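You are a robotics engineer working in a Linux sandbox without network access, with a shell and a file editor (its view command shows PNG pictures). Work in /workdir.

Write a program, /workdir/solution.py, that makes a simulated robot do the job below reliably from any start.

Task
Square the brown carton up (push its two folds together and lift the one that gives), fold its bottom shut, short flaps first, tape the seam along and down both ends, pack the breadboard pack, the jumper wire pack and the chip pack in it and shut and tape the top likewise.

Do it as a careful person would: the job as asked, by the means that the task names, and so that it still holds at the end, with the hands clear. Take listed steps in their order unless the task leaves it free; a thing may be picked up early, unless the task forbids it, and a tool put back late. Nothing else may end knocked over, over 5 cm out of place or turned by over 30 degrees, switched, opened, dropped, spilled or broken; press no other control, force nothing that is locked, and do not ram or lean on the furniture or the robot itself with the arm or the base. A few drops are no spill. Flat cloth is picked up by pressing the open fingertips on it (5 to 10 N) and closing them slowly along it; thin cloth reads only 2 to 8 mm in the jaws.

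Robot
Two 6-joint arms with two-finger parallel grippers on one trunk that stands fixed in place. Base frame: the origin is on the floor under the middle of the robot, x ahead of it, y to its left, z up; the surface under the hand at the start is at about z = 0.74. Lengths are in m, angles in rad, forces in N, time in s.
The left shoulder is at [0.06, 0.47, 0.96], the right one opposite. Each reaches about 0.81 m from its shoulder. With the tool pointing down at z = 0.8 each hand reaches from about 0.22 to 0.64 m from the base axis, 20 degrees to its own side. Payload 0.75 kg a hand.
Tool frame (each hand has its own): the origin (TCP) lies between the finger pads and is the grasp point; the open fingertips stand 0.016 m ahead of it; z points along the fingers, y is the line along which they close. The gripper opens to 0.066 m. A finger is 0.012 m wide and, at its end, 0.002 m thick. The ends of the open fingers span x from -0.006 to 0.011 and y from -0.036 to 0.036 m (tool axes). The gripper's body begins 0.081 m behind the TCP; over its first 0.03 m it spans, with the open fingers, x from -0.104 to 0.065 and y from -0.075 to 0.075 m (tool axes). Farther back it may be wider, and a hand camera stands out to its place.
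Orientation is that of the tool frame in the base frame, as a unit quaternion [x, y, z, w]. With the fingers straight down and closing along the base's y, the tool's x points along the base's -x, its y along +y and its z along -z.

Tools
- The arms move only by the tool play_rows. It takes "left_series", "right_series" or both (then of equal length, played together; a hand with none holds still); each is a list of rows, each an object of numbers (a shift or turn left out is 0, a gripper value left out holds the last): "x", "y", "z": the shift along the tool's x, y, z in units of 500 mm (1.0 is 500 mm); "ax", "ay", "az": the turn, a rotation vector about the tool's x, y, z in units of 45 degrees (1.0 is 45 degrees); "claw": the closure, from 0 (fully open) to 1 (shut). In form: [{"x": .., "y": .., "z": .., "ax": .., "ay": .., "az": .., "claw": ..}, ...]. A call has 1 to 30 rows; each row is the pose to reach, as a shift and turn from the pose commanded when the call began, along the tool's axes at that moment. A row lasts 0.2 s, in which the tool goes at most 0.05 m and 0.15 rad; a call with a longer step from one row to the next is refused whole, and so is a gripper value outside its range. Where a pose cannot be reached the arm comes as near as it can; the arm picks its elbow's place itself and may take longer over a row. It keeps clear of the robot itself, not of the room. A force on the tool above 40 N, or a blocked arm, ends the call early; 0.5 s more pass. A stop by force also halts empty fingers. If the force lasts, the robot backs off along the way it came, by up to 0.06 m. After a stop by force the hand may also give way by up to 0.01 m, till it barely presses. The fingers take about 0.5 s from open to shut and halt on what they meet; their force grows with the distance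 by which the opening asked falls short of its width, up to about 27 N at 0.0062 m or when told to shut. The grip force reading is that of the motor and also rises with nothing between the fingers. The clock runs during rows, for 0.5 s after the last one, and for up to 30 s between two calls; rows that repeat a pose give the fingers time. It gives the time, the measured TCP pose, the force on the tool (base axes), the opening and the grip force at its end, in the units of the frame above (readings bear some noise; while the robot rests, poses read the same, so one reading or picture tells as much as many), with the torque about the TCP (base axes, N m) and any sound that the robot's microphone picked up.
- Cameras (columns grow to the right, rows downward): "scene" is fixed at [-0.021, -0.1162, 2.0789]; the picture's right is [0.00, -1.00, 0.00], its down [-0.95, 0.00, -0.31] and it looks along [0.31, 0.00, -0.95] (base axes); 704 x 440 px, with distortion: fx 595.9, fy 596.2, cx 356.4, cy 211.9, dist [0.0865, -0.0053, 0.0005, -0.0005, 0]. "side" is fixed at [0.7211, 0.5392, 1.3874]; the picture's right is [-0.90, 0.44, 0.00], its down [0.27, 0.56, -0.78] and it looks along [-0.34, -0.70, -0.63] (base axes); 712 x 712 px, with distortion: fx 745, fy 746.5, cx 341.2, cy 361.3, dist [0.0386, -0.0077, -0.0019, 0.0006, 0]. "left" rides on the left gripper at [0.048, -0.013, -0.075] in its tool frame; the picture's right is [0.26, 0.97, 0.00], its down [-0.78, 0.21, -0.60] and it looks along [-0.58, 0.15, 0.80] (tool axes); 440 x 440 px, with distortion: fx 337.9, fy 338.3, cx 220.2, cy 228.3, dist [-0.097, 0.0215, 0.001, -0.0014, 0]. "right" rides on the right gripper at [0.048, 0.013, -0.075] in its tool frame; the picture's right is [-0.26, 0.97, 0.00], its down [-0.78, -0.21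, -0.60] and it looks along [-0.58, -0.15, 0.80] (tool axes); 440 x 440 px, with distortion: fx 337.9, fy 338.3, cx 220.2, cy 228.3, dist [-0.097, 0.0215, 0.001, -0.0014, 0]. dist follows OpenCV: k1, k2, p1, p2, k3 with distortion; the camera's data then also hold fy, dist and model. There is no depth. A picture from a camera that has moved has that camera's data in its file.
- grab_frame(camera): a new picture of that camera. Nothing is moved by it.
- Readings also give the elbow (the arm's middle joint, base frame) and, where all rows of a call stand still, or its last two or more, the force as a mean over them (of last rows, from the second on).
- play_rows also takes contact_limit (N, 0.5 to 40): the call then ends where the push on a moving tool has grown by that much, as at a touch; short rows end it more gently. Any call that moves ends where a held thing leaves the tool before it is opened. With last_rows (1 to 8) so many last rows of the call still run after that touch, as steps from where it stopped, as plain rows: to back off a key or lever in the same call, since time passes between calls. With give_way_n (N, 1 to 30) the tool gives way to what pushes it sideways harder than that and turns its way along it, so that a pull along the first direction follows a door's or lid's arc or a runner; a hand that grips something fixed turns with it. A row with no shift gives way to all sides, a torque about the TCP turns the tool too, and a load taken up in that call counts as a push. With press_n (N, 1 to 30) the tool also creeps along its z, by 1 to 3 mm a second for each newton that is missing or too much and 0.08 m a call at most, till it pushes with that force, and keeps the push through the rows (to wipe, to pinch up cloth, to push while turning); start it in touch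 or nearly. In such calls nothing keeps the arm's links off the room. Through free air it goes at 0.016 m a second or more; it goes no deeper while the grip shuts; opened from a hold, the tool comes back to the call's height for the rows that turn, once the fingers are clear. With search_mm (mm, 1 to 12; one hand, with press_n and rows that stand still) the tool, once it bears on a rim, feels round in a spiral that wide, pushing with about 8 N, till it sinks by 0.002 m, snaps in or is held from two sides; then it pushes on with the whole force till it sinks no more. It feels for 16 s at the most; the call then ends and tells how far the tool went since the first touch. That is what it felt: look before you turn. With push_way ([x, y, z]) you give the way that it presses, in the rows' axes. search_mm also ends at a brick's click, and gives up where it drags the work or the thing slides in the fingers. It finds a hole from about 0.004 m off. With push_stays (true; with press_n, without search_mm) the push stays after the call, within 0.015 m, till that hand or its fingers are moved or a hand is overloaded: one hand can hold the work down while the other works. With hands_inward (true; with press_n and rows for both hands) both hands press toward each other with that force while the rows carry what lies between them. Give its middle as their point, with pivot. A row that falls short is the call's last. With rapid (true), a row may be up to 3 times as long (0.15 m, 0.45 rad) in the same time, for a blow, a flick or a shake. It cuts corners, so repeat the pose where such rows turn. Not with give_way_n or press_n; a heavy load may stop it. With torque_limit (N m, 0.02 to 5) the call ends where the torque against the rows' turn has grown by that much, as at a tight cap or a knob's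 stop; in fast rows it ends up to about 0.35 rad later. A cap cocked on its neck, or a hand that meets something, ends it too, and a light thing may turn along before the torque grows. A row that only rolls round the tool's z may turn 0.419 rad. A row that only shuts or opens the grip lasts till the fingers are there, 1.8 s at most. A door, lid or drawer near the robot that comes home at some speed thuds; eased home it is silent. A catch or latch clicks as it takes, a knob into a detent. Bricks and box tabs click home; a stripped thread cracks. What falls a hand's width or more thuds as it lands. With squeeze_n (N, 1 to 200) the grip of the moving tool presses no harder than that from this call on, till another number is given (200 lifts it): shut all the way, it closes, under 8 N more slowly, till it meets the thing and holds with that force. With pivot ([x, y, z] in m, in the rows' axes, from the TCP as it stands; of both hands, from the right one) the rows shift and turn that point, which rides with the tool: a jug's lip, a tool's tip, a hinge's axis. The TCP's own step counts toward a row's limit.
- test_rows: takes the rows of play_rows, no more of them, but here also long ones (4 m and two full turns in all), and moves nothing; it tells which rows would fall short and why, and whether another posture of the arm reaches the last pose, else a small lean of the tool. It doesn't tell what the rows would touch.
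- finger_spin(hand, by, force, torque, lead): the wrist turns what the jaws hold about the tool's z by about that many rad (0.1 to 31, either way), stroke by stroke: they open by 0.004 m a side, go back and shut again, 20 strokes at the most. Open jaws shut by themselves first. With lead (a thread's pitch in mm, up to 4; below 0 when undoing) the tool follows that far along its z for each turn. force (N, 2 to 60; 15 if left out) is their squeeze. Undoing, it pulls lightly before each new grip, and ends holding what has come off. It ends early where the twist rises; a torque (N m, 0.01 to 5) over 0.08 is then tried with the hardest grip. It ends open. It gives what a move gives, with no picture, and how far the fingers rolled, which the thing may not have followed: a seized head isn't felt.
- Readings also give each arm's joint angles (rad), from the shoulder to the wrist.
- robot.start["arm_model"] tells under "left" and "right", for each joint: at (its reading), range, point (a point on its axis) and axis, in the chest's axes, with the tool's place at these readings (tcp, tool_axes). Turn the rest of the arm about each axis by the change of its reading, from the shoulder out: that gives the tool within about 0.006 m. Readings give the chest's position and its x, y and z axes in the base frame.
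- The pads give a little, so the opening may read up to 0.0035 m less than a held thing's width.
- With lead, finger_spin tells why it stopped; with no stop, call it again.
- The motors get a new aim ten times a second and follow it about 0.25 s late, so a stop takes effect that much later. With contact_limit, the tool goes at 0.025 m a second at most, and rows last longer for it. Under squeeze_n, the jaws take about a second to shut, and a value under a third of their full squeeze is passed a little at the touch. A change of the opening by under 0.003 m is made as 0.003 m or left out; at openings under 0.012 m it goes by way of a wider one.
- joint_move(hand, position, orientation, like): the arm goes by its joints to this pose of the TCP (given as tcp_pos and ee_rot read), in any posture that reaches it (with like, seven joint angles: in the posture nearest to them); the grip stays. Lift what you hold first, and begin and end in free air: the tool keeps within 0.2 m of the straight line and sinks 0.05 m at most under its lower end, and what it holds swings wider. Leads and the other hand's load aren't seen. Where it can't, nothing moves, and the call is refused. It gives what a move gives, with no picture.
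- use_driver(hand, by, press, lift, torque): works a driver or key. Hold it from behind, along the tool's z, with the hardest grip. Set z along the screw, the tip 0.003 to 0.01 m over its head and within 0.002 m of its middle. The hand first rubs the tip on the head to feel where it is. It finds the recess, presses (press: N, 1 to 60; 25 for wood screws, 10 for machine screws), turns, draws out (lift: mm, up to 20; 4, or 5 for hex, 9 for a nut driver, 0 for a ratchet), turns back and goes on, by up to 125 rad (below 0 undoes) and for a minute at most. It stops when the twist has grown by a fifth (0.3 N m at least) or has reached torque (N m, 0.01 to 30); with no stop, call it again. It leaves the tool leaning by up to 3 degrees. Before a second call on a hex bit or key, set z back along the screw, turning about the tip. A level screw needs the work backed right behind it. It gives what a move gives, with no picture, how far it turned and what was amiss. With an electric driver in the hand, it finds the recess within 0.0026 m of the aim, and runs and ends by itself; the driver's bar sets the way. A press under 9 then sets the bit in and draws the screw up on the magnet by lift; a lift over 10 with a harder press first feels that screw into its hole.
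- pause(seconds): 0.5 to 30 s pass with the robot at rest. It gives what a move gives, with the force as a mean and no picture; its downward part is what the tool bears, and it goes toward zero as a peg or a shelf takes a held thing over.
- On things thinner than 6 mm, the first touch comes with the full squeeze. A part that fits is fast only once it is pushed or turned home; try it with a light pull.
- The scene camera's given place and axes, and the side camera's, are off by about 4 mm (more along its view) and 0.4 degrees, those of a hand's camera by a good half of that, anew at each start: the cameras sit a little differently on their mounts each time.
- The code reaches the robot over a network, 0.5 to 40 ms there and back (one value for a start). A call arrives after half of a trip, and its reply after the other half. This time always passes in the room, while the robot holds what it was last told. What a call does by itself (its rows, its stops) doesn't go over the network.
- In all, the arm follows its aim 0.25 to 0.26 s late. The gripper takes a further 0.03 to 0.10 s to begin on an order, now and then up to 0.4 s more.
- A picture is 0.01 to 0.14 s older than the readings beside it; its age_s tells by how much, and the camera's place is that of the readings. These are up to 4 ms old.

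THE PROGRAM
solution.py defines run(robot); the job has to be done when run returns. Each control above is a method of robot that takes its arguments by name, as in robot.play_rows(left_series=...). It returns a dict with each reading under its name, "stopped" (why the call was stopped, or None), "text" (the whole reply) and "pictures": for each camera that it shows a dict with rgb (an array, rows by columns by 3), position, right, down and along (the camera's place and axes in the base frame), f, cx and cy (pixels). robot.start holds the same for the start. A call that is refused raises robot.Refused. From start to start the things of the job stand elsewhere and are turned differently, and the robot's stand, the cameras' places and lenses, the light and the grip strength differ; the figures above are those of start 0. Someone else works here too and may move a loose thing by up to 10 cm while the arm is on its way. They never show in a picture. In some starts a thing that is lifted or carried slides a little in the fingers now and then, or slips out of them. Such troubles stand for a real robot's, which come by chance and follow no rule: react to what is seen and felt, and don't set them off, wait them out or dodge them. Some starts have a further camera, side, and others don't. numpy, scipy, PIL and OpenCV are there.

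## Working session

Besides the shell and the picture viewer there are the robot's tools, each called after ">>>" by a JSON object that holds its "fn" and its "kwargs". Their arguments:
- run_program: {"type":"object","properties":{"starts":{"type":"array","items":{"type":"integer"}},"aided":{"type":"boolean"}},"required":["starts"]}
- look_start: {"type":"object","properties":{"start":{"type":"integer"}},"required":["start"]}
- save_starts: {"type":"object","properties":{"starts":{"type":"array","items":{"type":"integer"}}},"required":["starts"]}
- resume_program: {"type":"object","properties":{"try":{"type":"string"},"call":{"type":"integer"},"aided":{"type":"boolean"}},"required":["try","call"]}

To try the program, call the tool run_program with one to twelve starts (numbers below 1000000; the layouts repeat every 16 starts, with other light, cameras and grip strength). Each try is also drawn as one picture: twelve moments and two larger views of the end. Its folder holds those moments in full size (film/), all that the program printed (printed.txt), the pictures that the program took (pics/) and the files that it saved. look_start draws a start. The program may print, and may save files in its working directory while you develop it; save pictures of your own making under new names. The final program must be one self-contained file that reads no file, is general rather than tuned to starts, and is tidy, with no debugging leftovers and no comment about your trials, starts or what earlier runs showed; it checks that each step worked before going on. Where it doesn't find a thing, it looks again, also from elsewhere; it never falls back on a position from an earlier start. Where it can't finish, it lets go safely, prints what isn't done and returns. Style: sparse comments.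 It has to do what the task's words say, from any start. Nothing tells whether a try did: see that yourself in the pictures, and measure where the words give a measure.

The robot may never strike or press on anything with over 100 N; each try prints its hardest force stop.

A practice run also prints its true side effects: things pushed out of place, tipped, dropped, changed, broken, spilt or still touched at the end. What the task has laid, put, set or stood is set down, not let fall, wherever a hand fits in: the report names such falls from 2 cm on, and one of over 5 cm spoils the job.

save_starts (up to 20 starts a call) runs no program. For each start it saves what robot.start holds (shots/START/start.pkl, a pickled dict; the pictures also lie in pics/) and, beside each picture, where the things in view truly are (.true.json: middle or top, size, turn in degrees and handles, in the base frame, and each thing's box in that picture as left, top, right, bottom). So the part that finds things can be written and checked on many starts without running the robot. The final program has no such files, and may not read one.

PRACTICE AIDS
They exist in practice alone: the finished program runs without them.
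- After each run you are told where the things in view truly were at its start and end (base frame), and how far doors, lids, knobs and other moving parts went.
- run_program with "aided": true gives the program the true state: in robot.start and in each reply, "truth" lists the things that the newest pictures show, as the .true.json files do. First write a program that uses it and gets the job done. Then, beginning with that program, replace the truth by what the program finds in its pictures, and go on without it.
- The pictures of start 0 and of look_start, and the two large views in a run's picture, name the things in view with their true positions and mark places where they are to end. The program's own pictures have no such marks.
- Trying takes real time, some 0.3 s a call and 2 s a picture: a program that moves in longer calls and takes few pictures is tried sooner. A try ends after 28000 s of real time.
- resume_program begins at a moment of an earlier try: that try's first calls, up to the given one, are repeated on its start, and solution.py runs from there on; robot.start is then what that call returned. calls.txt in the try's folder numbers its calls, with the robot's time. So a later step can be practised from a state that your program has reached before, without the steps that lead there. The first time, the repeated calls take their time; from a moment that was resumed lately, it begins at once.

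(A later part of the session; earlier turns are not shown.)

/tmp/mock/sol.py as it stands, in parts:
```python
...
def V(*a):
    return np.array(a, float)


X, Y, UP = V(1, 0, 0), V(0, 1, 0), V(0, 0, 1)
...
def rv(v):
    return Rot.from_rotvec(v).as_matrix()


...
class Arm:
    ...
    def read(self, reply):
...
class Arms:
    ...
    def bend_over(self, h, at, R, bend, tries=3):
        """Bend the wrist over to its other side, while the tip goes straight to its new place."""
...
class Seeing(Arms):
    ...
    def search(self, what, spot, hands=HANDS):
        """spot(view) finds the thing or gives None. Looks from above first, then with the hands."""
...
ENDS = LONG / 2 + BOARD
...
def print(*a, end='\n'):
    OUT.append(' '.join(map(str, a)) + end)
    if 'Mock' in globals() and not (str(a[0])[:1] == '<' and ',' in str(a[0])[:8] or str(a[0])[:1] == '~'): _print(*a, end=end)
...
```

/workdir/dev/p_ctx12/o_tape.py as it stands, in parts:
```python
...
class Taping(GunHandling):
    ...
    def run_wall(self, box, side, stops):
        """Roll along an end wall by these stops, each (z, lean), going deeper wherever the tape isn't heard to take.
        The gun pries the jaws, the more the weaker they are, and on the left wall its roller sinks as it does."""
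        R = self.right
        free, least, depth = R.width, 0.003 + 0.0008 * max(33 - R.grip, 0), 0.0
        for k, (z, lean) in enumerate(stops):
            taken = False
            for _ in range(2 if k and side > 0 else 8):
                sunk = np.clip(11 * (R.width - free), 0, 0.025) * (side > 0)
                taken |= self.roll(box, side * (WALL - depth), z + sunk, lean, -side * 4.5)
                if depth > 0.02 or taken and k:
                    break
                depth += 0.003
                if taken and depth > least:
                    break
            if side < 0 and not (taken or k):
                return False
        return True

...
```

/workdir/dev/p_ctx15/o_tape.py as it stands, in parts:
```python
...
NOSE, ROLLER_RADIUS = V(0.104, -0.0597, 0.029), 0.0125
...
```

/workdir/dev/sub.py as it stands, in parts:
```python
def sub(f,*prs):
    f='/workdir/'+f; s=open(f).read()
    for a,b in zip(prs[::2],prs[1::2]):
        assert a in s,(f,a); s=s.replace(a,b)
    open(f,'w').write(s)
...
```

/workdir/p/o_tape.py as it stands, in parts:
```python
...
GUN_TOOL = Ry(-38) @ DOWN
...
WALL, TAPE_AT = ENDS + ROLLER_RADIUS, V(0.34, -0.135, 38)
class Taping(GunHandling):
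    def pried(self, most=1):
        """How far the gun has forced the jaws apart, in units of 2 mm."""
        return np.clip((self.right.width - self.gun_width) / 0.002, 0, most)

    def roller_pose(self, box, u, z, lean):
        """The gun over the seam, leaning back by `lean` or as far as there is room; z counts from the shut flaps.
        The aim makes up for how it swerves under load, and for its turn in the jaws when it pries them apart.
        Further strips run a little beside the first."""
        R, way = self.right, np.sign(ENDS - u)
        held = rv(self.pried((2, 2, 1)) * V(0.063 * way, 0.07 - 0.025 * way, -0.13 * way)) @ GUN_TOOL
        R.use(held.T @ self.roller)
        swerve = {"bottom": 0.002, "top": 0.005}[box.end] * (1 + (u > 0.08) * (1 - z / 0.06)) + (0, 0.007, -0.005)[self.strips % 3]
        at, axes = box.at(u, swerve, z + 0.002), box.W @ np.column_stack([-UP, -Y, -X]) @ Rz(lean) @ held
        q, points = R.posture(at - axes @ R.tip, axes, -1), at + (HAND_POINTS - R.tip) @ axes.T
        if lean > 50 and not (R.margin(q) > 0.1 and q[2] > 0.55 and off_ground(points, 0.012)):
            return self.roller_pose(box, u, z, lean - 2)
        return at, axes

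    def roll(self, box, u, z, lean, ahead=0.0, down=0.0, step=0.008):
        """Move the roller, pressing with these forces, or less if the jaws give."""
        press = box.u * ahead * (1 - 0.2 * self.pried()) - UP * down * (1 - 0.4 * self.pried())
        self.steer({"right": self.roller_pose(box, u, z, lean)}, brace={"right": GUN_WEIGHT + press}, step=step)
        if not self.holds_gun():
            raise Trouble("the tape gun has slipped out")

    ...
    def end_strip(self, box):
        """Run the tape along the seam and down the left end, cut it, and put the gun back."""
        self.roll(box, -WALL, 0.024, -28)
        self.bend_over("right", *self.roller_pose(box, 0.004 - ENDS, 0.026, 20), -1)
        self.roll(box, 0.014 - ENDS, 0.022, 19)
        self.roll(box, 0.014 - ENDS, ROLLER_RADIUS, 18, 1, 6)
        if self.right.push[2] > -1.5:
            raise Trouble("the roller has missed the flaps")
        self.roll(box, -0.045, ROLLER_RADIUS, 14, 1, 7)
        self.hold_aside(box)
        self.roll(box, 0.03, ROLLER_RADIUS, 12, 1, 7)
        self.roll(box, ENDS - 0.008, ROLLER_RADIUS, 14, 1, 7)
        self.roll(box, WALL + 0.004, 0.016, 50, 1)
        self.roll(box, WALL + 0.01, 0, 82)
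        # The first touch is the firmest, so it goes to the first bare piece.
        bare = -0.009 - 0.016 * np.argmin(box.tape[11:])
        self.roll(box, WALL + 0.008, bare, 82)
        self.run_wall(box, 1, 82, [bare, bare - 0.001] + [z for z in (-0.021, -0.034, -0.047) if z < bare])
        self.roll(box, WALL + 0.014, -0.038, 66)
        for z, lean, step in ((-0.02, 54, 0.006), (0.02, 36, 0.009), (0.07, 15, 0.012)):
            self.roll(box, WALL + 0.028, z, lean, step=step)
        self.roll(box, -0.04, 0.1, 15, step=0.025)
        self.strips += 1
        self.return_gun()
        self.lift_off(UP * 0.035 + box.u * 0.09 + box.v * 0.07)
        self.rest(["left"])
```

```bash
cd /workdir && cat p/q_job.py; cat p/b_arms.py
```

```text
# The job

class Job(Taping):
    def retreat(self, hands=HANDS):
        """Draw the hands back from the work, and lay down what they still carry."""
        loaded = {h: holds() for h, holds in (("right", self.holds_gun), ("left", self.holds_pack)) if h in hands}
        for h in loaded:
            a = self.arm[h]
            a.relax()
            a.R = a.axes
            with suppress(Trouble):
                if not loaded[h] and 0.001 < a.width < 0.06:
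                    self.go({h: (None, None, max(0.0, 0.6 - a.width / 0.066))}, hold=3)
                self.go({h: (a.at + 0.045 * (UP if a.R[2, 2] < -0.77 else -a.R[:, 2]),)}, 0.012)
                while a.at[2] < 1.0:
                    self.go({h: (a.at + UP * 0.05,)}, 0.02)
        for h in reversed(loaded):
            a, pose = self.arm[h], GUN_HIGH if h == "right" and loaded[h] else (REST[h], DOWN)
            a.use(np.zeros(3))
            try:
                self.travel(h, a.posture(*pose))
            except self.robot.Refused:
                self.swing({h: pose})
                self.travel(h, a.posture(*pose))
        if loaded.get("left"):
            self.lay_aside()
        if loaded.get("right"):
            self.return_gun()
        self.carried = None
        self.rest(hands)

    def attempt(self, act, *arguments, hands=HANDS):
        try:
            return act(*arguments)
        except (Trouble, self.robot.Refused) as trouble:
            print(f"Trying again: {trouble}.")
        for _ in range(3):
            with suppress(Trouble, self.robot.Refused):
                return self.retreat(hands)
        raise Trouble("the hands could not be drawn back")

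    def until(self, act, done, ends, failure, tries=4):
        """Act on the carton till a look at it shows that done. ends: which way up it may be afterwards."""
        for _ in range(tries):
            self.attempt(act, self.carton)
            self.carton = self.attempt(self.find_carton, ends) or self.find_carton(ends)
            if done(self.carton):
                return
        raise Trouble(failure)

    def prepare(self):
        for h in HANDS:
            self.travel(h, posture(h, REST[h], DOWN))
        self.calibrate()
        self.table_edge = min(-0.62, np.percentile(GRID[self.look().plan("table", TABLE)][:, 1], 0.2))

    def clear_table(self):
        """Set the packs aside on the bench, as the carton needs the table."""
        self.spots = dict(zip(reversed(PACKS), self.bench_spots()))
        self.rest()
        self.things = {name: self.search(name, partial(self.spot_pack, name), ["left"]) for name in PACKS}
        for _ in range(14):
            waiting = [pack for pack in self.things.values() if pack.ground < BENCH - 0.01]
            if not waiting:
                return self.rest()
            name = min(waiting, key=lambda pack: (self.way_aside(pack) is None, np.linalg.norm(pack.middle - SHOULDER["left"]))).name
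            self.attempt(self.set_aside, name)
            self.things[name] = self.find_pack(name)
        raise Trouble("the packs could not be set aside")

    def square_up(self):
        self.carton = None
        self.until(lambda tube: self.square(), lambda tube: tube.shear > 65, ["side"], "the carton does not open", 5)

    def stand_up(self):
        self.until(self.stand, lambda carton: carton.end == "bottom", ["side", "bottom"], "the carton does not stand up")

    def fold(self):
        def fold_short(box):
            self.shift(box.c[0], np.clip(box.c[1], -0.09, 0.02), 0)
            self.fold_short(self.carton)

        self.until(fold_short, lambda box: min(box.flaps[1::2]) > 50, [self.carton.end], "the short flaps do not stay down")

    def seal(self, box):
        """Shut the long flaps, unless tape holds them already, and lay one strip."""
        goal = Box(box.end, *TAPE_AT)
        if box.tape[:8].sum() > (min(box.flaps[::2]) < 70):
            if np.linalg.norm(box.c - goal.c) > 0.02 or abs(box.yaw - goal.yaw) > 4:
                return self.slide(box, goal)
            self.hold_aside(box)
        else:
            self.fold_long(box, goal)
            self.carton = box = self.examine(goal.c[:2], goal.yaw, [box.end], ["right"])
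            if min(box.flaps[::2]) < 70:
                raise Trouble("the long flaps are not held shut")
        holding = self.left.at, self.left.R
        for _ in range(5):
            if self.attempt(self.start_strip, box, hands=["right"]):
                return self.end_strip(box)
            self.hold_down(*holding)
        raise Trouble("the strip could not be begun")

    def close(self):
        self.gun_home, self.creased, self.strips = None, set(), 0
        taped = lambda box: box.tape.all() or self.strips > 3 and np.delete(box.tape, (10, 13)).all()
        self.until(self.seal, taped, [self.carton.end], "the tape does not cover the seam and both ends", 8)
        if not self.carton.tape.all():
            print(f"The {self.carton.end} tape runs only 4 cm down an end.")
        for _ in range(3):
            if self.attempt(self.lay_out_gun, self.gun_home, self.gun_home.near):
                return self.rest()
        raise Trouble("the tape gun is not back in its place")

    def shift(self, x, y, yaw):
        end = self.carton.end
        there = lambda box: abs(box.c[1] - y) < 0.02 and abs(box.yaw - yaw) < 7
        if not there(self.carton):
            self.until(lambda box: self.slide(box, Box(end, x, y, yaw)), there, [end], "the carton does not slide")

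    def turn_over(self):
        def flip(box):
            self.shift(*TURN_AT, 0)
            self.flip(self.carton)

        self.until(flip, lambda box: box.end == "top", ["top", "bottom"], "the carton does not turn over")

    def load(self):
        self.shift(*LOAD_AT)
        floor = TABLE + 2 * BOARD
        self.things["carton"] = Pack("carton", self.carton.c, self.carton.yaw, V(SHORT + 0.01, LONG + 0.01, 2 * HIGH))
        for name in PACKS:
            self.until(partial(self.stow, name, floor), partial(self.packed, name), ["top"], f"the {name} is not in the carton", 6)
            floor += self.things.pop(name).size[2]


STEPS = (("find the carton", Job.prepare), ("clear the table", Job.clear_table), ("square the carton up", Job.square_up),
         ("stand it bottom up", Job.stand_up), ("fold the short bottom flaps", Job.fold), ("shut and tape the bottom", Job.close),
         ("turn it over", Job.turn_over), ("pack the three packs", Job.load), ("fold the short top flaps", Job.fold),
         ("shut and tape the top", Job.close))


def run(robot):
    job = Job(robot)
    for k, (_, step) in enumerate(STEPS):
        try:
            step(job)
        except Exception as trouble:
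            with suppress(Trouble, robot.Refused):
                job.retreat()
            print(f"Stopped: {trouble}. Not done: {', '.join(what for what, _ in STEPS[k:])}.")
            return
    print("The carton is packed, shut and taped at both ends.")
# Moving the arms

SAG = V(0, -0.0135, -0.0095, 0, 0, 0)
RUB = 0.85 * V(0.0027, 0.0115, 0.0095, 0.0035, 0.0035, 0.003)
STIFF = V(70, 225, 225, 70, 130, 9)


class Trouble(Exception):
    pass


class Unseen(Trouble):
    pass


def capped(v, most):
    return v * min(1.0, most / max(np.linalg.norm(v), 1e-9))


class Arm:
    """What one arm is to do: its point `tip` (tool axes) belongs at `at`, turned as `R`, and pushes with `press`.
    `lead` and `twist` are small corrections learnt from the readings."""

    def __init__(self, side, reply):
        self.side = side
        self.offsets, self.base, self.tip = np.zeros(6), np.zeros(3), np.zeros(3)
        self.read(reply)
        self.restart(self.q)

    def restart(self, q):
        self.goal, self.drift = q, np.zeros(6)
        self.cmd, self.aim = fk(self.side, q - self.offsets), self.fk(q)
        self.at, self.R = self.aim[0] + self.aim[1] @ self.tip, self.aim[1]
        self.lead, self.twist, self.press, self.pressed = np.zeros((4, 3))
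        self.yields = False

    def read(self, reply):
        h = self.side
        told = joints_of(reply, h)
        self.q = told + self.offsets
        self.tcp, self.axes = self.fk(self.q)
        self.tcp = self.tcp + reply[h + "_tcp_pos"] - fk(h, told)[0]
        self.push = -V(*reply[h + "_contact_force"])
        self.width, self.grip = reply[h + "_width"], reply[h + "_grip_force"]

    def fk(self, q):
        p, R = fk(self.side, q)
        return p + self.base, R

    def posture(self, p, R, bend=1):
        return posture(self.side, p - self.base, R, bend)

    def margin(self, q):
        return -9.0 if q is None else min(margin(q), margin(q - self.offsets))

    @property
    def pos(self):
        return self.tcp + self.axes @ self.tip

    def use(self, tip):
        self.at = self.at + self.R @ (tip - self.tip)
        self.lead = self.lead + (rv(self.twist) - np.eye(3)) @ self.R @ (tip - self.tip)
        self.tip = tip

    def pose(self):
        """The TCP's pose; where the arm is too short, the hand leans toward the shoulder."""
        at, R = self.at + self.lead, rv(self.twist) @ self.R
        for _ in range(50):
            hand = R @ (self.tip + UP * HAND)
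            back = SHOULDER[self.side] + self.base - at + hand
            if np.linalg.norm(back) < REACH:
                break
            R = rv(unit(np.cross(back, hand)) * 0.005) @ R
        return at - R @ self.tip, R

    def sweep(self, q0, q1, n):
        """Postures from q0 to q1 in which the tool doesn't dip; the wrist skips its straight position in one step."""
        lowest, straight, way = min(fk(self.side, q)[0][2] for q in (q0, q1)), self.offsets[4], [q0]
        for q in np.linspace(q0, q1, n + 1)[1:]:
            p, R = fk(self.side, q)
            raised = ik(self.side, V(*p[:2], max(p[2], lowest)), R, q)
            q = q if raised is None else np.r_[raised[:3], q[3:]]
            bent = np.copysign(0.065, q[4] - straight)
            q[4] = straight + max(q[4] - straight, bent, key=abs)
            if bent * (way[-1][4] - straight) < 0:
                way += [np.r_[way[-1][:4], straight + side * bent, way[-1][5]] for side in (-1, 1)]
            way.append(q)
        return way[1:]

    def holding(self, q, at):
        """The posture with the wrist of q that has the tip at this place."""
        for _ in range(6):
            axes, points, p, R = chain(self.side, q)
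            tip = p + R @ self.tip
            q = q + np.r_[np.linalg.solve(np.cross(axes, tip - points)[:3].T, at - self.base - tip), 0, 0, 0]
        return q

    def order(self, p, R, press):
        """The command that brings the soft joints to this pose against sag, friction and the push."""
        q = ik(self.side, p - self.base, R, self.goal)
        if self.margin(q) < 0.03 or np.abs(q - self.goal).max() > 0.9:
            raise Trouble(f"the {self.side} arm cannot reach {np.round(p, 3)}")
        self.drift = np.clip(self.drift + (q - self.goal) / 0.002, -1, 1)
        self.goal, self.aim, self.pressed = q, (p, R), press
        axes, points = chain(self.side, q)[:2]
        bend = np.cross(axes, p - self.base + R @ self.tip - points) @ press / STIFF
        return fk(self.side, q - self.offsets + SAG + RUB * self.drift + bend)

    def trim(self, by_force=True, gain=0.7, most=0.007):
        """Correct by the last reading: by the place, and along the push by the force."""
        miss, along = self.at - self.pos, np.zeros(3)
        if self.yields:
            way = unit(self.press)
            lack = ((self.pressed - self.push) @ way) * (0.0017 - 0.0011 * way[2] ** 2) * by_force
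            along = way * np.clip(self.lead @ way + gain * np.clip(lack, -0.012, 0.012), -0.03, 0.03)
            self.lead, miss = self.lead - way * (self.lead @ way), miss - way * (miss @ way)
        self.lead = along + capped(self.lead + gain * miss, most)
        self.twist = capped(self.twist + gain * rlog(self.R @ self.axes.T), 0.04)

    def rebase(self):
        """Take the place reached as the aim, with the command unchanged."""
        self.lead, self.at = self.lead + self.at - self.pos, self.pos

    def relax(self):
        self.at = self.pos
        self.lead, self.twist, self.press = np.zeros((3, 3))


class Arms:
    def __init__(self, robot):
        self.robot = robot
        self.arm = {h: Arm(h, robot.start) for h in HANDS}
        self.left, self.right = self.arm["left"], self.arm["right"]

    def take(self, reply):
        self.reply = reply
        for a in self.arm.values():
            a.read(reply)

    def play(self, paths, **options):
        """paths: hand -> one (position, axes, claw) for each row."""
        n = max(map(len, paths.values()))
        trial = {h: copy.copy(self.arm[h]) for h in paths}
        orders = {h: [] for h in paths}
        for k in range(n):
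            legs, parts = {}, 1
            for h, a in trial.items():
                p, R, claw = paths[h][min(k, len(paths[h]) - 1)]
                (p0, R0), a.cmd = a.cmd, a.order(p, R, a.pressed + (a.press - a.pressed) / min(n - k, max(3 - k, 1)))
                legs[h] = (p0, R0, a.cmd[0] - p0, rlog(R0.T @ a.cmd[1]), claw)
                parts = max(parts, math.ceil(np.linalg.norm(legs[h][2]) / 0.048), math.ceil(np.linalg.norm(legs[h][3]) / 0.145))
            for h, (p0, R0, shift, spin, claw) in legs.items():
                orders[h] += [(p0 + shift * s, R0 @ rv(spin * s), claw) for s in np.arange(1, parts + 1) / parts]
        n = max(map(len, orders.values()))
        for i in range(0, n, 30):
            series = {}
            for h, path in orders.items():
                a = self.arm[h]
                p0, R0 = a.cmd
                rows = series[h + "_series"] = []
                for p, R, claw in path[i:i + 30]:
                    step = np.r_[R0.T @ (p - p0) / 0.5, rlog(R0.T @ R) / (math.pi / 4)]
                    rows.append(dict(zip(("x", "y", "z", "ax", "ay", "az"), map(float, step))))
                    if claw is not None:
                        rows[-1]["claw"] = float(claw)
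                a.cmd, a.goal, a.aim, a.drift, a.pressed = (p, R), trial[h].goal, trial[h].aim, trial[h].drift, trial[h].pressed
            self.take(self.robot.play_rows(**series, **options))
            if self.reply["stopped"] or "out of reach" in self.reply["text"]:
                for h in HANDS if self.reply["stopped"] else paths:
                    self.arm[h].restart(self.arm[h].q)
                raise Trouble(f"a move was stopped: {self.reply['stopped'] or 'out of reach'}")
        for h in paths:
            a = self.arm[h]
            if np.abs(a.q - a.goal).max() > 1:
                a.restart(a.q)
                raise Trouble(f"the {h} arm did not follow")

    def go(self, ways, step=0.035, hold=0, **options):
        """ways: hand -> waypoint or list of them, each (place, axes, claw); None keeps. Hands go in step."""
        ways = {h: w if isinstance(w, list) else [w] for h, w in ways.items()}
        paths = {h: [] for h in ways}
        last = {h: self.arm[h].aim for h in ways}
        for k in range(max(map(len, ways.values()))):
            legs, n = {}, 1
            for h, way in ways.items():
                a = self.arm[h]
                at, R, claw = (*way[min(k, len(way) - 1)], None, None, None)[:3]
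                a.at, a.R = a.at if at is None else at, a.R if R is None else R
                (p0, R0), (p1, R1) = last[h], a.pose()
                legs[h] = (p0 + R0 @ a.tip, p1 + R1 @ a.tip, R0, rlog(R0.T @ R1), claw)
                far = max(np.linalg.norm(p1 - p0), np.linalg.norm(legs[h][1] - legs[h][0]))
                n = max(n, math.ceil(far / step), math.ceil(np.linalg.norm(legs[h][3]) / min(0.11, 6 * step)))
                last[h] = (p1, R1)
            for h, (t0, t1, R0, spin, claw) in legs.items():
                for s in np.arange(1, n + 1) / n:
                    R = R0 @ rv(spin * s)
                    paths[h].append((t0 + (t1 - t0) * s - R @ self.arm[h].tip, R, claw))
        self.play({h: path + path[-1:] * hold for h, path in paths.items()}, **options)

    def steer(self, ways, push={}, brace={}, step=0.02, by_force=True, **options):
        """Like go, after a correction by the last reading. push: hand -> force that it is to keep up,
        brace: hand -> force that it is to bear in its place."""
        for h in ways:
            a = self.arm[h]
            a.press, a.yields = push.get(h, brace.get(h, np.zeros(3))), h in push
            a.trim(by_force)
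        self.go(ways, step, **options)

    def settle(self, hands=HANDS, within=0.0015, push={}, tries=4):
        for _ in range(tries):
            off = []
            for h in hands:
                a = self.arm[h]
                miss = a.at - a.pos
                if h in push:
                    way = unit(push[h])
                    miss += way * ((np.linalg.norm(push[h]) - a.push @ way) * 0.0008 - miss @ way)
                off.append(np.linalg.norm(miss))
            if max(off) < within:
                return
            self.steer({h: () for h in hands}, push)

    def feel(self, hands, way=-UP, force=5.0, far=0.04, step=0.003):
        """Creep on till each hand bears on something; gives the places, None for no touch."""
        rest = {h: self.arm[h].push @ way for h in hands}
        found = {}
        for _ in range(math.ceil(far / step)):
            self.go({h: (self.arm[h].at + way * step,) for h in hands if h not in found})
            found.update({h: self.arm[h].pos for h in hands if h not in found and self.arm[h].push @ way > rest[h] + force})
            if len(found) == len(hands):
                break
        return {h: found.get(h) for h in hands}

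    def swing(self, goals, hold=0, bend=1):
        """Go by the joints through free air. goals: hand -> (place, axes, claw)."""
        spans, n = {}, 1
        for h, goal in goals.items():
            a = self.arm[h]
            a.relax()
            a.at, a.R, claw = (*goal, None)[:3]
            q1 = a.posture(*a.pose(), bend)
            if a.margin(q1) < 0.03:
                raise Trouble(f"the {h} arm cannot reach {np.round(a.at, 3)}")
            q0 = a.goal
            spans[h] = (q0, q1, claw)
            poses = [fk(h, q0 + (q1 - q0) * s) for s in np.linspace(0, 1, 21)]
            for (p0, R0), (p1, R1) in zip(poses, poses[1:]):
                n = max(n, math.ceil(20 * np.linalg.norm(p1 - p0) / 0.04), math.ceil(20 * np.linalg.norm(rlog(R0.T @ R1)) / 0.12))
        paths = {h: [(*self.arm[h].fk(q), claw) for q in self.arm[h].sweep(q0, q1, n)] for h, (q0, q1, claw) in spans.items()}
        self.play({h: path + path[-1:] * hold for h, path in paths.items()})

    def bend_over(self, h, at, R, bend, tries=3):
        """Bend the wrist over to its other side, while the tip goes straight to its new place."""
        a = self.arm[h]
        way = a.sweep(a.goal, a.posture(at - R @ a.tip, R, bend), 16)
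        try:
            self.play({h: [(*a.fk(a.holding(q, tip)), None) for q, tip in zip(way, np.linspace(a.at, at, len(way)))]})
        except Trouble:
            if self.reply["stopped"] or tries == 1:
                raise
            self.bend_over(h, at, R, bend, tries - 1)
        a.at, a.R = at, R

    def travel(self, h, q):
        """A joint move, which also sets the commanded pose anew."""
        a, s = self.arm[h], -SIDE[h]
        told = q - a.offsets
        p, R = fk(h, told)
        like = V(s * told[0], told[1], 0, told[2], s * told[3], told[4], s * told[5])
        self.take(self.robot.joint_move(hand=h, position=p.tolist(), orientation=Rot.from_matrix(R).as_quat().tolist(),
                                        like=like.tolist()))
        a.restart(q)
```

```bash
cd /workdir && cat > /tmp/e.py <<'EOF'
exec(open('dev/sub.py').read())
sub('p/o_tape.py',
'''        R, way = self.right, np.sign(ENDS - u)
        held = rv(self.pried((2, 2, 1)) * V(0.063 * way, 0.07 - 0.025 * way, -0.13 * way)) @ GUN_TOOL
''',
'''        R = self.right
        held = rv(self.pried() * V(0.07, 0.07, -0.13) if u < ENDS else self.pried((2, 2, 1)) * V(-0.063, 0.095, 0.13)) @ GUN_TOOL
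''',
'''        press = box.u * ahead * (1 - 0.2 * self.pried()) - UP * down * (1 - 0.4 * self.pried())
''',
'''        press = (box.u * ahead - UP * down) * (1 - (0.4 if u < ENDS else 0.2) * self.pried())
''')
EOF
python3 /tmp/e.py && ./mk dev/x5.py 103.72 close2 && grep -n "def roll\b" -A8 p/z_dev.py | head -30
```

```text
resume 103_start72 538
```

>>> {"fn": "resume_program", "kwargs": {"try": "103_start72", "call": 538, "aided": true}}

```text
start 72: the program ran to its end; ended at 1051 s after 179 calls; force stops 0; side effects: none; picture: runs/105_start72/film.png
truly, at the start (base frame, m): brown carton middle [0.365, -0.11, 0.742], turned -90.0 degrees; breadboard pack middle [0.532, 0.141, 0.75], turned 54.0 degrees; brown carton inside top [0.32, -0.11, 0.813], turned -90.0 degrees; jumper wire pack middle [0.375, 0.053, 0.753], turned -130.0 degrees; chip pack middle [0.423, 0.187, 0.752], turned 165.0 degrees; brown carton back wall middle [0.365, -0.25, 0.751], turned to 178.0 degrees (shut 90.0, open 0.0); brown carton back bottom flap middle [0.279, -0.25, 0.751], turned to 0.0 degrees (shut 90.0, open 0.0); brown carton back top flap middle [0.451, -0.25, 0.751], turned to 0.0 degrees (shut 90.0, open 0.0); brown carton left wall middle [0.365, -0.08, 0.748], turned to 2.0 degrees (shut 90.0, open 0.0); brown carton left bottom flap middle [0.283, -0.08, 0.748], turned to 0.0 degrees (shut 90.0, open 0.0); brown carton front bottom flap middle [0.279, -0.11, 0.742], turned to 0.0 degrees (shut 90.0, open 0.0); brown carton front top flap middle [0.451, -0.11, 0.742], turned to 0.0 degrees (shut 90.0, open 0.0); brown carton left top flap middle [0.447, -0.08, 0.748], turned to 0.0 degrees (shut 90.0, open 0.0); red tape gun middle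 [0.414, -0.461, 0.769], turned 10.0 degrees; red meter lead middle [0.57, 0.408, 0.806]; black meter lead middle [0.577, 0.406, 0.806]
truly, at the end (base frame, m): brown carton middle [0.389, -0.077, 0.792], turned -53.0 degrees; chip pack middle [0.337, -0.113, 0.802], turned -143.0 degrees; red tape gun middle [0.431, -0.465, 0.769], turned 8.0 degrees; brown carton right top flap middle [0.372, -0.176, 0.839], turned to 90.0 degrees (shut 90.0, open 0.0); brown carton back top flap middle [0.306, -0.146, 0.843], turned to 89.9 degrees (shut 90.0, open 0.0); brown carton back wall middle [0.277, -0.167, 0.792], turned to 92.1 degrees (shut 90.0, open 0.0); brown carton right wall middle [0.394, -0.204, 0.792], turned to 87.9 degrees (shut 90.0, open 0.0); brown carton left top flap middle [0.295, -0.068, 0.839], turned to 90.0 degrees (shut 90.0, open 0.0); brown carton left wall middle [0.272, -0.041, 0.792], turned to 87.9 degrees (shut 90.0, open 0.0); brown carton front top flap middle [0.361, -0.099, 0.843], turned to 90.3 degrees (shut 90.0, open 0.0); red meter lead middle [0.57, 0.408, 0.806]; brown carton right bottom flap middle [0.372, -0.176, 0.745], turned to 89.7 degrees (shut 90.0, open 0.0); black meter lead middle [0.577, 0.406, 0.806]
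truly, parts that move: brown carton back wall turns from 90 (shut) to 0 (open) degrees: 178 at the start, 92.1 to 178 on the way, 92.1 at the end; brown carton back bottom flap turns from 90 (shut) to 0 (open) degrees: 0 at the start, 0 to 90 on the way, 90 at the end; brown carton back top flap turns from 90 (shut) to 0 (open) degrees: 0 at the start, 0 to 90.3 on the way, 89.9 at the end; brown carton left wall turns from 90 (shut) to 0 (open) degrees: 2 at the start, 2 to 87.9 on the way, 87.9 at the end; brown carton left bottom flap turns from 90 (shut) to 0 (open) degrees: 0 at the start, 0 to 89.7 on the way, 89.7 at the end; brown carton front bottom flap turns from 90 (shut) to 0 (open) degrees: 0 at the start, 0 to 90.1 on the way, 90 at the end; brown carton front top flap turns from 90 (shut) to 0 (open) degrees: 0 at the start, -0.9 to 90.4 on the way, 90.3 at the end; brown carton left top flap turns from 90 (shut) to 0 (open) degrees: 0 at the start, 0 to 96 on the way, 90 at the end
!!@607 the roller has missed the flaps [('seal', 1837), ('end_strip', 1717)]
```

```bash
cd /workdir; cat runs/105_start72/printed.txt | tail; cut -c1-200 runs/105_start72/dev.txt | tail -70
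```

```text
!!@607 the roller has missed the flaps [('seal', 1837), ('end_strip', 1717)]
== close2 538
[top] 336,-137 y38 s90 90,90,90,90 T.............. err 1,1,0 <@580> btf=90 fbf=90 ftf=90 lbf=90 ltf=90 lw=88 rbf=90 rtf=90 | 391,-92,792 y-52 t90 
<gun@583> ('454,-446', 'y10 s0') true 420,-462,769 y9 t0 err 0,-1
roller 2,0,1
<-141,-47,-52@597> ro 5,-137,-35 sl 1,-1,-0 e 4,5,14 P -1,0,3 w18 | -1,-1,0 38
<-124,-47,-52@598> ro 0,-122,-46 sl -0,-1,-0 e 1,2,2 P -2,3,6 w18 | -1,-1,0 38
~<-120,-47,-52@599> ro -1,-117,-49 sl -1,-2,1 e 2,6,3 P -1,7,6 w21 | -1,-1,0 38
snap~<-115,-46,-52@600> ro -3,-117,-54 sl -2,-3,4 e 1,2,2 P -2,7,6 w30 | -1,-1,0 38
<-112,-34,-52@601> ro -3,-117,-51 sl -4,-3,8 e -3,2,-3 P -2,7,6 w44 | -1,-1,0 38
snap~<-110,-20,-52@602> ro -2,-117,-35 sl -7,-5,11 e -0,0,-1 P -2,6,6 w52 | -1,-1,0 38
<-110,-6,-52@603> ro 1,-117,-20 sl -7,-5,11 e 1,0,1 P -1,3,7 w52 | -1,-1,0 38
<-116,24,-28@604> ro 28,-108,23 sl -3,4,5 e -2,2,-1 P -2,3,5 w27 | -1,-1,0 38
<-90,22,19@606> ro 14,-99,14 sl 1,3,2 e 2,-3,-3 P 1,1,2 w21 | -1,-1,0 38
~<-90,12,18@607> ro 10,-111,5 sl -0,3,3 e -4,-11,-3 P 1,3,-0 w24 | -1,-1,0 38
Trying again: the roller has missed the flaps.
!!@607 the roller has missed the flaps [('seal', 1837), ('end_strip', 1717)]
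snap[top] 333,-121 y37 s90 90,90,90,90 T#.......###... err 0,1,-0 <@635> btf=90 ftf=90 ltf=90 lw=88 rbf=90 rtf=90 | 389,-77,792 y-53 t90 
<gun@643> ('462,-445', 'y12 s0') true 428,-463,769 y12 t0 err 0,-1
roller 1,0,-0
<-141,-47,-52@657> ro 9,-136,-33 sl 0,0,-1 e 4,4,13 P -1,0,3 w18 | -1,-2,0 37
<-124,-47,-52@658> ro 5,-121,-45 sl 0,0,-1 e -0,3,2 P -2,2,6 w18 | -1,-2,0 37
~snap~<-120,-47,-52@659> ro 2,-117,-54 sl -1,-0,2 e -0,7,2 P -3,7,7 w24 | -1,-2,0 37
<-113,-46,-52@660> ro -1,-117,-59 sl -3,-2,6 e 0,3,0 P -2,6,7 w35 | -1,-2,0 37
<-111,-34,-52@661> ro -1,-117,-50 sl -6,-4,9 e -0,-1,-4 P -4,6,7 w46 | -1,-2,0 37
snap~<-112,-20,-52@662> ro 1,-118,-36 sl -6,-5,11 e -0,0,-2 P -2,6,8 w49 | -1,-2,0 37
~<-111,-6,-52@663> ro -1,-117,-19 sl -6,-5,11 e -0,0,1 P -1,4,6 w52 | -1,-2,0 37
<-116,24,-28@664> ro 30,-103,33 sl 0,2,2 e 2,0,2 P -2,3,6 w24 | -1,-2,0 37
<-90,22,19@666> ro 13,-96,15 sl 0,2,1 e 0,-3,-1 P -0,1,2 w21 | -1,-2,0 37
~<-90,12,18@667> ro 14,-94,13 sl -0,1,1 e 4,-2,6 P 0,-0,-11 w21 | -1,-2,0 37
~<-45,12,14@668> ro 4,-74,12 sl -2,-1,7 e 2,-8,1 P 1,2,-7 w38 | -1,-2,0 37
~~<30,12,12@674> ro 7,65,12 sl -2,-4,-1 e 1,7,0 P 2,1,-4 w18 | -1,-2,0 37
~~<96,12,14@675> ro 2,92,13 sl 1,-3,-0 e 3,-3,2 P 1,4,-8 w18 | -1,-2,0 37
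<120,16,50@676> ro -8,125,5 sl -0,-2,-1 e -7,3,-6 P 2,3,4 w18 | -1,-2,0 37
<126,0,82@677> ro 1,122,-5 sl 0,-2,-1 e -2,-3,0 P 3,5,4 w18 | -1,-2,0 37
<124,-9,82@678> ro -0,118,-19 sl -0,-2,-1 e -1,-5,-6 P -4,-7,6 w18 | -1,-2,0 37
<120,-9,82@679> ro 2,116,-15 sl 1,-3,-4 e 2,-9,8 P 4,4,3 w27 | -1,-2,0 37
<111,-10,82@680> ro -10,116,-38 sl 6,-9,-12 e 1,-7,-1 P -3,-8,5 w49 | -1,-2,0 37
~<108,-21,82@681> ro -6,115,-48 sl 8,-13,-15 e -2,-5,-3 P -3,-9,6 w63 | -1,-2,0 37
<108,-34,82@682> ro -0,116,-59 sl 8,-13,-16 e -2,-5,0 P -2,-7,7 w63 | -1,-2,0 37
<108,-47,82@683> ro 2,115,-70 sl 7,-13,-16 e 1,-7,0 P -2,-8,6 w63 | -1,-2,0 37
<130,-38,66@684> ro 4,148,-58 sl 7,-13,-16 e 1,3,4 P 3,4,2 w63 | -1,-2,0 37
<144,-20,54@685> ro 3,159,-47 sl 7,-13,-15 e 0,-4,-8 P -2,-6,6 w63 | -1,-2,0 37
<144,20,36@686> ro 11,159,6 sl 6,-9,-13 e 2,1,-3 P -3,-5,5 w55 | -1,-2,0 37
snap<144,70,15@687> ro 18,144,67 sl 1,-5,-6 e 1,7,1 P -2,-4,3 w30 | -1,-2,0 37
<-40,100,15@688> ro 13,-20,96 sl 0,-0,-2 e -0,-1,4 P -3,-1,3 w21 | -1,-2,0 37
[top] 334,-121 y37 s90 90,90,90,90 T############## err 1,1,-0 <@712> btf=90 ftf=90 ltf=90 lw=88 rbf=90 rtf=90 | 389,-77,792 y-53 t90 
<gun@715> ('466,-448', 'y9 s0') true 431,-465,769 y8 t0 err 1,-0
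```

```bash
cd /workdir && grep -n "ENDS\b.*=\|ROLLER_RADIUS.*=" p/*.py | head -4; python3 - <<'EOF'
import glob,re
for f in sorted(glob.glob('runs/*/dev.txt')):
    L=open(f).read().split('\n')
    for i,l in enumerate(L):
        m=re.search(r'<(-\d+),12,18@(\d+)> ro (-?\d+),(-?\d+),(-?\d+).* w(\d+)',l)
        if m:
            prev=re.search(r'ro (-?\d+),(-?\d+),(-?\d+)',L[i-1])
            wmax=max([int(x) for k in L[max(0,i-9):i] for x in re.findall(r' w(\d+) ',k)] or [0])
            nxt=next((re.search(r'T([#.]{14})',k).group(1) for k in L[i:] if re.search(r'T([#.]{14})',k)),None)
            print(f.split('/')[1],m.group(1),'pre',prev.groups() if prev else None,'->',m.groups()[2:5],'w',wmax,nxt)
EOF
```

```text
p/c_eye.py:227:NOSE, ROLLER_RADIUS = V(0.104, -0.0597, 0.029), 0.0125
p/m_job.py:5:ENDS = LONG / 2 + BOARD
p/m_job.py:202:        self.steer({h: (c + SIDE[h] * u * (ENDS + 0.03),) for h in HANDS}, step=0.03)
p/m_job.py:204:        self.steer({h: (c + SIDE[h] * u * ENDS,) for h in HANDS}, step=0.006)
083_start33 -96 pre ('-4', '-100', '19') -> ('-5', '-93', '11') w 18 ##############
083_start33 -96 pre ('-7', '-101', '21') -> ('-8', '-96', '12') w 18 ##############
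083_start34 -96 pre ('-1', '-99', '16') -> ('-2', '-92', '11') w 21 ##############
083_start35 -96 pre ('0', '-104', '18') -> ('1', '-96', '11') w 18 ##############
083_start35 -96 pre ('9', '-101', '20') -> ('8', '-95', '13') w 18 ##############
083_start36 -96 pre ('-6', '-101', '14') -> ('-7', '-96', '11') w 20 ############..
083_start36 -96 pre ('-7', '-104', '17') -> ('-8', '-95', '11') w 20 ##############
083_start36 -96 pre ('-1', '-103', '20') -> ('-3', '-98', '12') w 17 ##############
083_start45 -96 pre ('11', '-98', '19') -> ('9', '-95', '12') w 16 ##############
083_start45 -96 pre ('7', '-101', '13') -> ('2', '-112', '-2') w 18 ##########...#
083_start45 -96 pre ('-2', '-98', '15') -> ('0', '-97', '13') w 18 ##########.###
083_start45 -96 pre ('131', '-99', '61') -> ('123', '-93', '34') w 24 None
083_start46 -96 pre ('-4', '-98', '15') -> ('-5', '-93', '11') w 18 ###########...
083_start46 -96 pre ('-9', '-100', '14') -> ('-4', '-96', '11') w 18 ##############
083_start46 -96 pre ('-8', '-100', '19') -> ('-10', '-95', '12') w 18 ##############
085_start37 -90 pre ('-4', '-97', '20') -> ('-6', '-89', '11') w 16 ########..##..
085_start37 -90 pre ('-3', '-95', '19') -> ('-6', '-90', '12') w 18 ##############
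085_start37 -90 pre ('-2', '-96', '20') -> ('-4', '-91', '12') w 16 ########..####
085_start37 -90 pre ('-2', '-93', '21') -> ('-6', '-93', '13') w 16 ########..####
085_start37 -90 pre ('-3', '-96', '19') -> ('-4', '-93', '13') w 18 ##############
085_start38 -90 pre ('-0', '-94', '20') -> ('-1', '-87', '11') w 18 ########..##..
085_start38 -90 pre ('1', '-92', '20') -> ('0', '-89', '13') w 18 ########..####
085_start38 -90 pre ('-1', '-93', '20') -> ('-2', '-89', '13') w 18 ########..####
085_start38 -90 pre ('1', '-96', '13') -> ('0', '-99', '11') w 18 ##############
085_start38 -90 pre ('0', '-98', '20') -> ('-1', '-91', '12') w 18 ########..####
085_start38 -90 pre ('1', '-95', '21') -> ('-1', '-91', '13') w 18 ##############
085_start39 -90 pre ('-5', '-93', '20') -> ('-7', '-84', '11') w 18 ########..##..
085_start39 -90 pre ('-5', '-93', '20') -> ('-6', '-87', '13') w 19 ########..##..
085_start39 -90 pre ('-3', '-94', '21') -> ('-5', '-87', '12') w 18 ########..##..
085_start39 -90 pre ('-6', '-91', '20') -> ('-5', '-88', '13') w 18 #############.
085_start39 -90 pre ('-4', '-93', '20') -> ('-5', '-89', '13') w 18 #############.
085_start40 -90 pre ('-4', '-93', '21') -> ('-6', '-86', '12') w 18 ############..
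085_start40 -90 pre ('-22', '-93', '22') -> ('-22', '-86', '14') w 18 ############..
085_start41 -90 pre ('-7', '-91', '22') -> ('-8', '-84', '12') w 21 ########..##..
085_start41 -90 pre ('-6', '-89', '22') -> ('-11', '-85', '12') w 18 ########..###.
085_start41 -90 pre ('-5', '-91', '23') -> ('-8', '-85', '13') w 21 ########..###.
085_start41 -90 pre ('-4', '-92', '21') -> ('-6', '-88', '13') w 18 ########..###.
085_start42 -90 pre ('-2', '-97', '20') -> ('-5', '-91', '11') w 18 ############..
085_start42 -90 pre ('-2', '-92', '20') -> ('-2', '-88', '12') w 18 ##############
085_start42 -90 pre ('-2', '-97', '20') -> ('-5', '-88', '12') w 18 ########..##.#
085_start42 -90 pre ('-0', '-95', '22') -> ('-1', '-90', '13') w 18 ########..##.#
085_start42 -90 pre ('-2', '-94', '21') -> ('-3', '-88', '13') w 18 ############.#
085_start42 -90 pre ('-2', '-95', '22') -> ('-4', '-91', '14') w 18 ############.#
085_start42 -90 pre ('-1', '-94', '22') -> ('-1', '-90', '14') w 18 ############.#
086_start39 -90 pre ('-5', '-94', '19') -> ('-7', '-87', '11') w 19 ##############
087_start43 -90 pre ('-2', '-91', '17') -> ('-3', '-88', '11') w 18 ##############
087_start43 -90 pre ('-9', '-95', '13') -> ('-7', '-93', '12') w 18 ###########..#
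087_start43 -90 pre ('-11', '-93', '17') -> ('-11', '-87', '13') w 18 ############.#
087_start43 -90 pre ('-12', '-94', '16') -> ('-13', '-89', '13') w 18 ############.#
087_start43 -90 pre ('-11', '-92', '19') -> ('-10', '-88', '14') w 18 ############.#
087_start43 -90 pre ('-6', '-96', '20') -> ('-4', '-89', '14') w 18 ############.#
087_start44 -90 pre ('4', '-95', '16') -> ('3', '-94', '12') w 28 ##############
087_start44 -90 pre ('3', '-96', '22') -> ('1', '-91', '13') w 24 ##############
087_start47 -90 pre ('-0', '-95', '22') -> ('-1', '-90', '11') w 20 ##############
087_start47 -90 pre ('-5', '-93', '22') -> ('-9', '-90', '12') w 20 ##############
087_start48 -90 pre ('-2', '-90', '17') -> ('-1', '-83', '11') w 20 ##############
087_start48 -90 pre ('-1', '-93', '21') -> ('-3', '-87', '12') w 20 ##############
087_start49 -90 pre ('-5', '-91', '16') -> ('-6', '-87', '11') w 26 ##############
087_start49 -90 pre ('-6', '-94', '19') -> ('-7', '-90', '12') w 27 ##############
087_start50 -90 pre ('1', '-94', '18') -> ('-2', '-87', '11') w 19 ##############
087_start50 -90 pre ('-4', '-95', '19') -> ('-4', '-91', '12') w 20 ##############
088_start51 -90 pre ('2', '-98', '18') -> ('1', '-89', '11') w 18 ##############
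088_start51 -90 pre ('5', '-98', '15') -> ('6', '-94', '12') w 21 ..............
088_start51 -90 pre ('8', '-95', '19') -> ('7', '-92', '12') w 21 ##############
088_start52 -90 pre ('-3', '-90', '17') -> ('-2', '-86', '11') w 20 ##############
088_start52 -90 pre ('-1', '-94', '19') -> ('-1', '-91', '12') w 20 ##############
088_start53 -90 pre ('0', '-92', '16') -> ('-1', '-89', '11') w 19 ##############
088_start53 -90 pre ('5', '-93', '23') -> ('2', '-87', '12') w 19 ##############
088_start54 -90 pre ('7', '-93', '18') -> ('6', '-92', '13') w 47 ##############
088_start54 -90 pre ('10', '-97', '15') -> ('12', '-99', '12') w 43 ###########...
088_start54 -90 pre ('17', '-94', '19') -> ('19', '-92', '13') w 36 #############.
088_start54 -90 pre ('7', '-96', '17') -> ('6', '-96', '16') w 39 #############.
088_start54 -90 pre ('18', '-96', '16') -> ('21', '-115', '3') w 43 #############.
088_start55 -90 pre ('-2', '-94', '15') -> ('-3', '-92', '11') w 24 ##############
088_start55 -90 pre ('9', '-97', '18') -> ('8', '-91', '12') w 26 ##############
088_start56 -90 pre ('3', '-92', '20') -> ('1', '-88', '11') w 19 ##############
088_start56 -90 pre ('5', '-92', '18') -> ('5', '-87', '12') w 19 ##############
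096_start54 -90 pre ('-7', '-93', '14') -> ('-7', '-93', '13') w 70 #.......##....
097_start54 -90 pre ('-1', '-90', '17') -> ('-3', '-87', '12') w 51 ##############
103_start72 -90 pre ('10', '-96', '19') -> ('9', '-93', '13') w 46 ##############
103_start72 -90 pre ('8', '-94', '16') -> ('8', '-93', '13') w 49 ############..
103_start72 -90 pre ('21', '-95', '15') -> ('21', '-95', '13') w 46 ############..
103_start72 -90 pre ('7', '-96', '15') -> ('8', '-97', '15') w 46 ##############
104_start72 -90 pre ('19', '-98', '15') -> ('18', '-113', '4') w 58 .........#....
104_start72 -90 pre ('18', '-101', '17') -> ('15', '-113', '3') w 55 .........#....
104_start72 -90 pre ('19', '-95', '16') -> ('19', '-108', '7') w 55 .........##...
104_start72 -90 pre ('18', '-96', '17') -> ('18', '-94', '13') w 52 ##############
105_start72 -90 pre ('14', '-99', '14') -> ('10', '-111', '5') w 52 #.......###...
105_start72 -90 pre ('13', '-96', '15') -> ('14', '-94', '13') w 52 ##############
```

```bash
cd /workdir && cat > /tmp/e.py <<'EOF'
exec(open('dev/sub.py').read())
sub('p/o_tape.py',
'''        self.roll(box, -WALL, 0.024, -28)
        self.bend_over("right", *self.roller_pose(box, 0.004 - ENDS, 0.026, 20), -1)
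        self.roll(box, 0.014 - ENDS, 0.022, 19)
        self.roll(box, 0.014 - ENDS, ROLLER_RADIUS, 18, 1, 6)
''',
'''        # In a weak grip the tape draws the roller back toward the edge.
        landing = 0.014 + 0.008 * self.pried() - ENDS
        self.roll(box, -WALL, 0.024, -28)
        self.bend_over("right", *self.roller_pose(box, landing - 0.01, 0.026, 20), -1)
        self.roll(box, landing, 0.022, 19)
        self.roll(box, landing, ROLLER_RADIUS, 18, 1, 6)
''')
EOF
python3 /tmp/e.py && ./mk dev/x5.py 103.72 close2
```

```text
resume 103_start72 538
```

>>> {"fn": "resume_program", "kwargs": {"try": "103_start72", "call": 538, "aided": true}}

```text
start 72: the program ran to its end; ended at 961 s after 120 calls; force stops 0; side effects: none; picture: runs/106_start72/film.png
truly, at the start (base frame, m): brown carton middle [0.365, -0.11, 0.742], turned -90.0 degrees; breadboard pack middle [0.532, 0.141, 0.75], turned 54.0 degrees; brown carton inside top [0.32, -0.11, 0.813], turned -90.0 degrees; jumper wire pack middle [0.375, 0.053, 0.753], turned -130.0 degrees; chip pack middle [0.423, 0.187, 0.752], turned 165.0 degrees; brown carton back wall middle [0.365, -0.25, 0.751], turned to 178.0 degrees (shut 90.0, open 0.0); brown carton back bottom flap middle [0.279, -0.25, 0.751], turned to 0.0 degrees (shut 90.0, open 0.0); brown carton back top flap middle [0.451, -0.25, 0.751], turned to 0.0 degrees (shut 90.0, open 0.0); brown carton left wall middle [0.365, -0.08, 0.748], turned to 2.0 degrees (shut 90.0, open 0.0); brown carton left bottom flap middle [0.283, -0.08, 0.748], turned to 0.0 degrees (shut 90.0, open 0.0); brown carton front bottom flap middle [0.279, -0.11, 0.742], turned to 0.0 degrees (shut 90.0, open 0.0); brown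 carton front top flap middle [0.451, -0.11, 0.742], turned to 0.0 degrees (shut 90.0, open 0.0); brown carton left top flap middle [0.447, -0.08, 0.748], turned to 0.0 degrees (shut 90.0, open 0.0); red tape gun middle [0.414, -0.461, 0.769], turned 10.0 degrees; red meter lead middle [0.57, 0.408, 0.806]; black meter lead middle [0.577, 0.406, 0.806]
truly, at the end (base frame, m): brown carton middle [0.393, -0.093, 0.792], turned -52.0 degrees; chip pack middle [0.34, -0.131, 0.802], turned -140.0 degrees; red tape gun middle [0.432, -0.464, 0.769], turned 9.0 degrees; brown carton back top flap middle [0.311, -0.164, 0.843], turned to 90.0 degrees (shut 90.0, open 0.0); brown carton right top flap middle [0.378, -0.192, 0.839], turned to 90.0 degrees (shut 90.0, open 0.0); brown carton back wall middle [0.283, -0.186, 0.792], turned to 92.2 degrees (shut 90.0, open 0.0); brown carton right wall middle [0.401, -0.219, 0.792], turned to 87.8 degrees (shut 90.0, open 0.0); brown carton front top flap middle [0.365, -0.115, 0.843], turned to 90.3 degrees (shut 90.0, open 0.0); brown carton left top flap middle [0.298, -0.087, 0.839], turned to 90.0 degrees (shut 90.0, open 0.0); brown carton left wall middle [0.275, -0.06, 0.792], turned to 87.8 degrees (shut 90.0, open 0.0); brown carton right bottom flap middle [0.378, -0.192, 0.745], turned to 89.7 degrees (shut 90.0, open 0.0); red meter lead middle [0.57, 0.408, 0.806]; black meter lead middle [0.577, 0.406, 0.806]
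truly, parts that move: brown carton back wall turns from 90 (shut) to 0 (open) degrees: 178 at the start, 92.2 to 178 on the way, 92.2 at the end; brown carton back bottom flap turns from 90 (shut) to 0 (open) degrees: 0 at the start, 0 to 90 on the way, 90 at the end; brown carton back top flap turns from 90 (shut) to 0 (open) degrees: 0 at the start, 0 to 90.4 on the way, 90 at the end; brown carton left wall turns from 90 (shut) to 0 (open) degrees: 2 at the start, 2 to 87.8 on the way, 87.8 at the end; brown carton left bottom flap turns from 90 (shut) to 0 (open) degrees: 0 at the start, 0 to 89.7 on the way, 89.7 at the end; brown carton front bottom flap turns from 90 (shut) to 0 (open) degrees: 0 at the start, 0 to 90.1 on the way, 90 at the end; brown carton front top flap turns from 90 (shut) to 0 (open) degrees: 0 at the start, -0.9 to 90.4 on the way, 90.3 at the end; brown carton left top flap turns from 90 (shut) to 0 (open) degrees: 0 at the start, 0 to 95.4 on the way, 90 at the end
```

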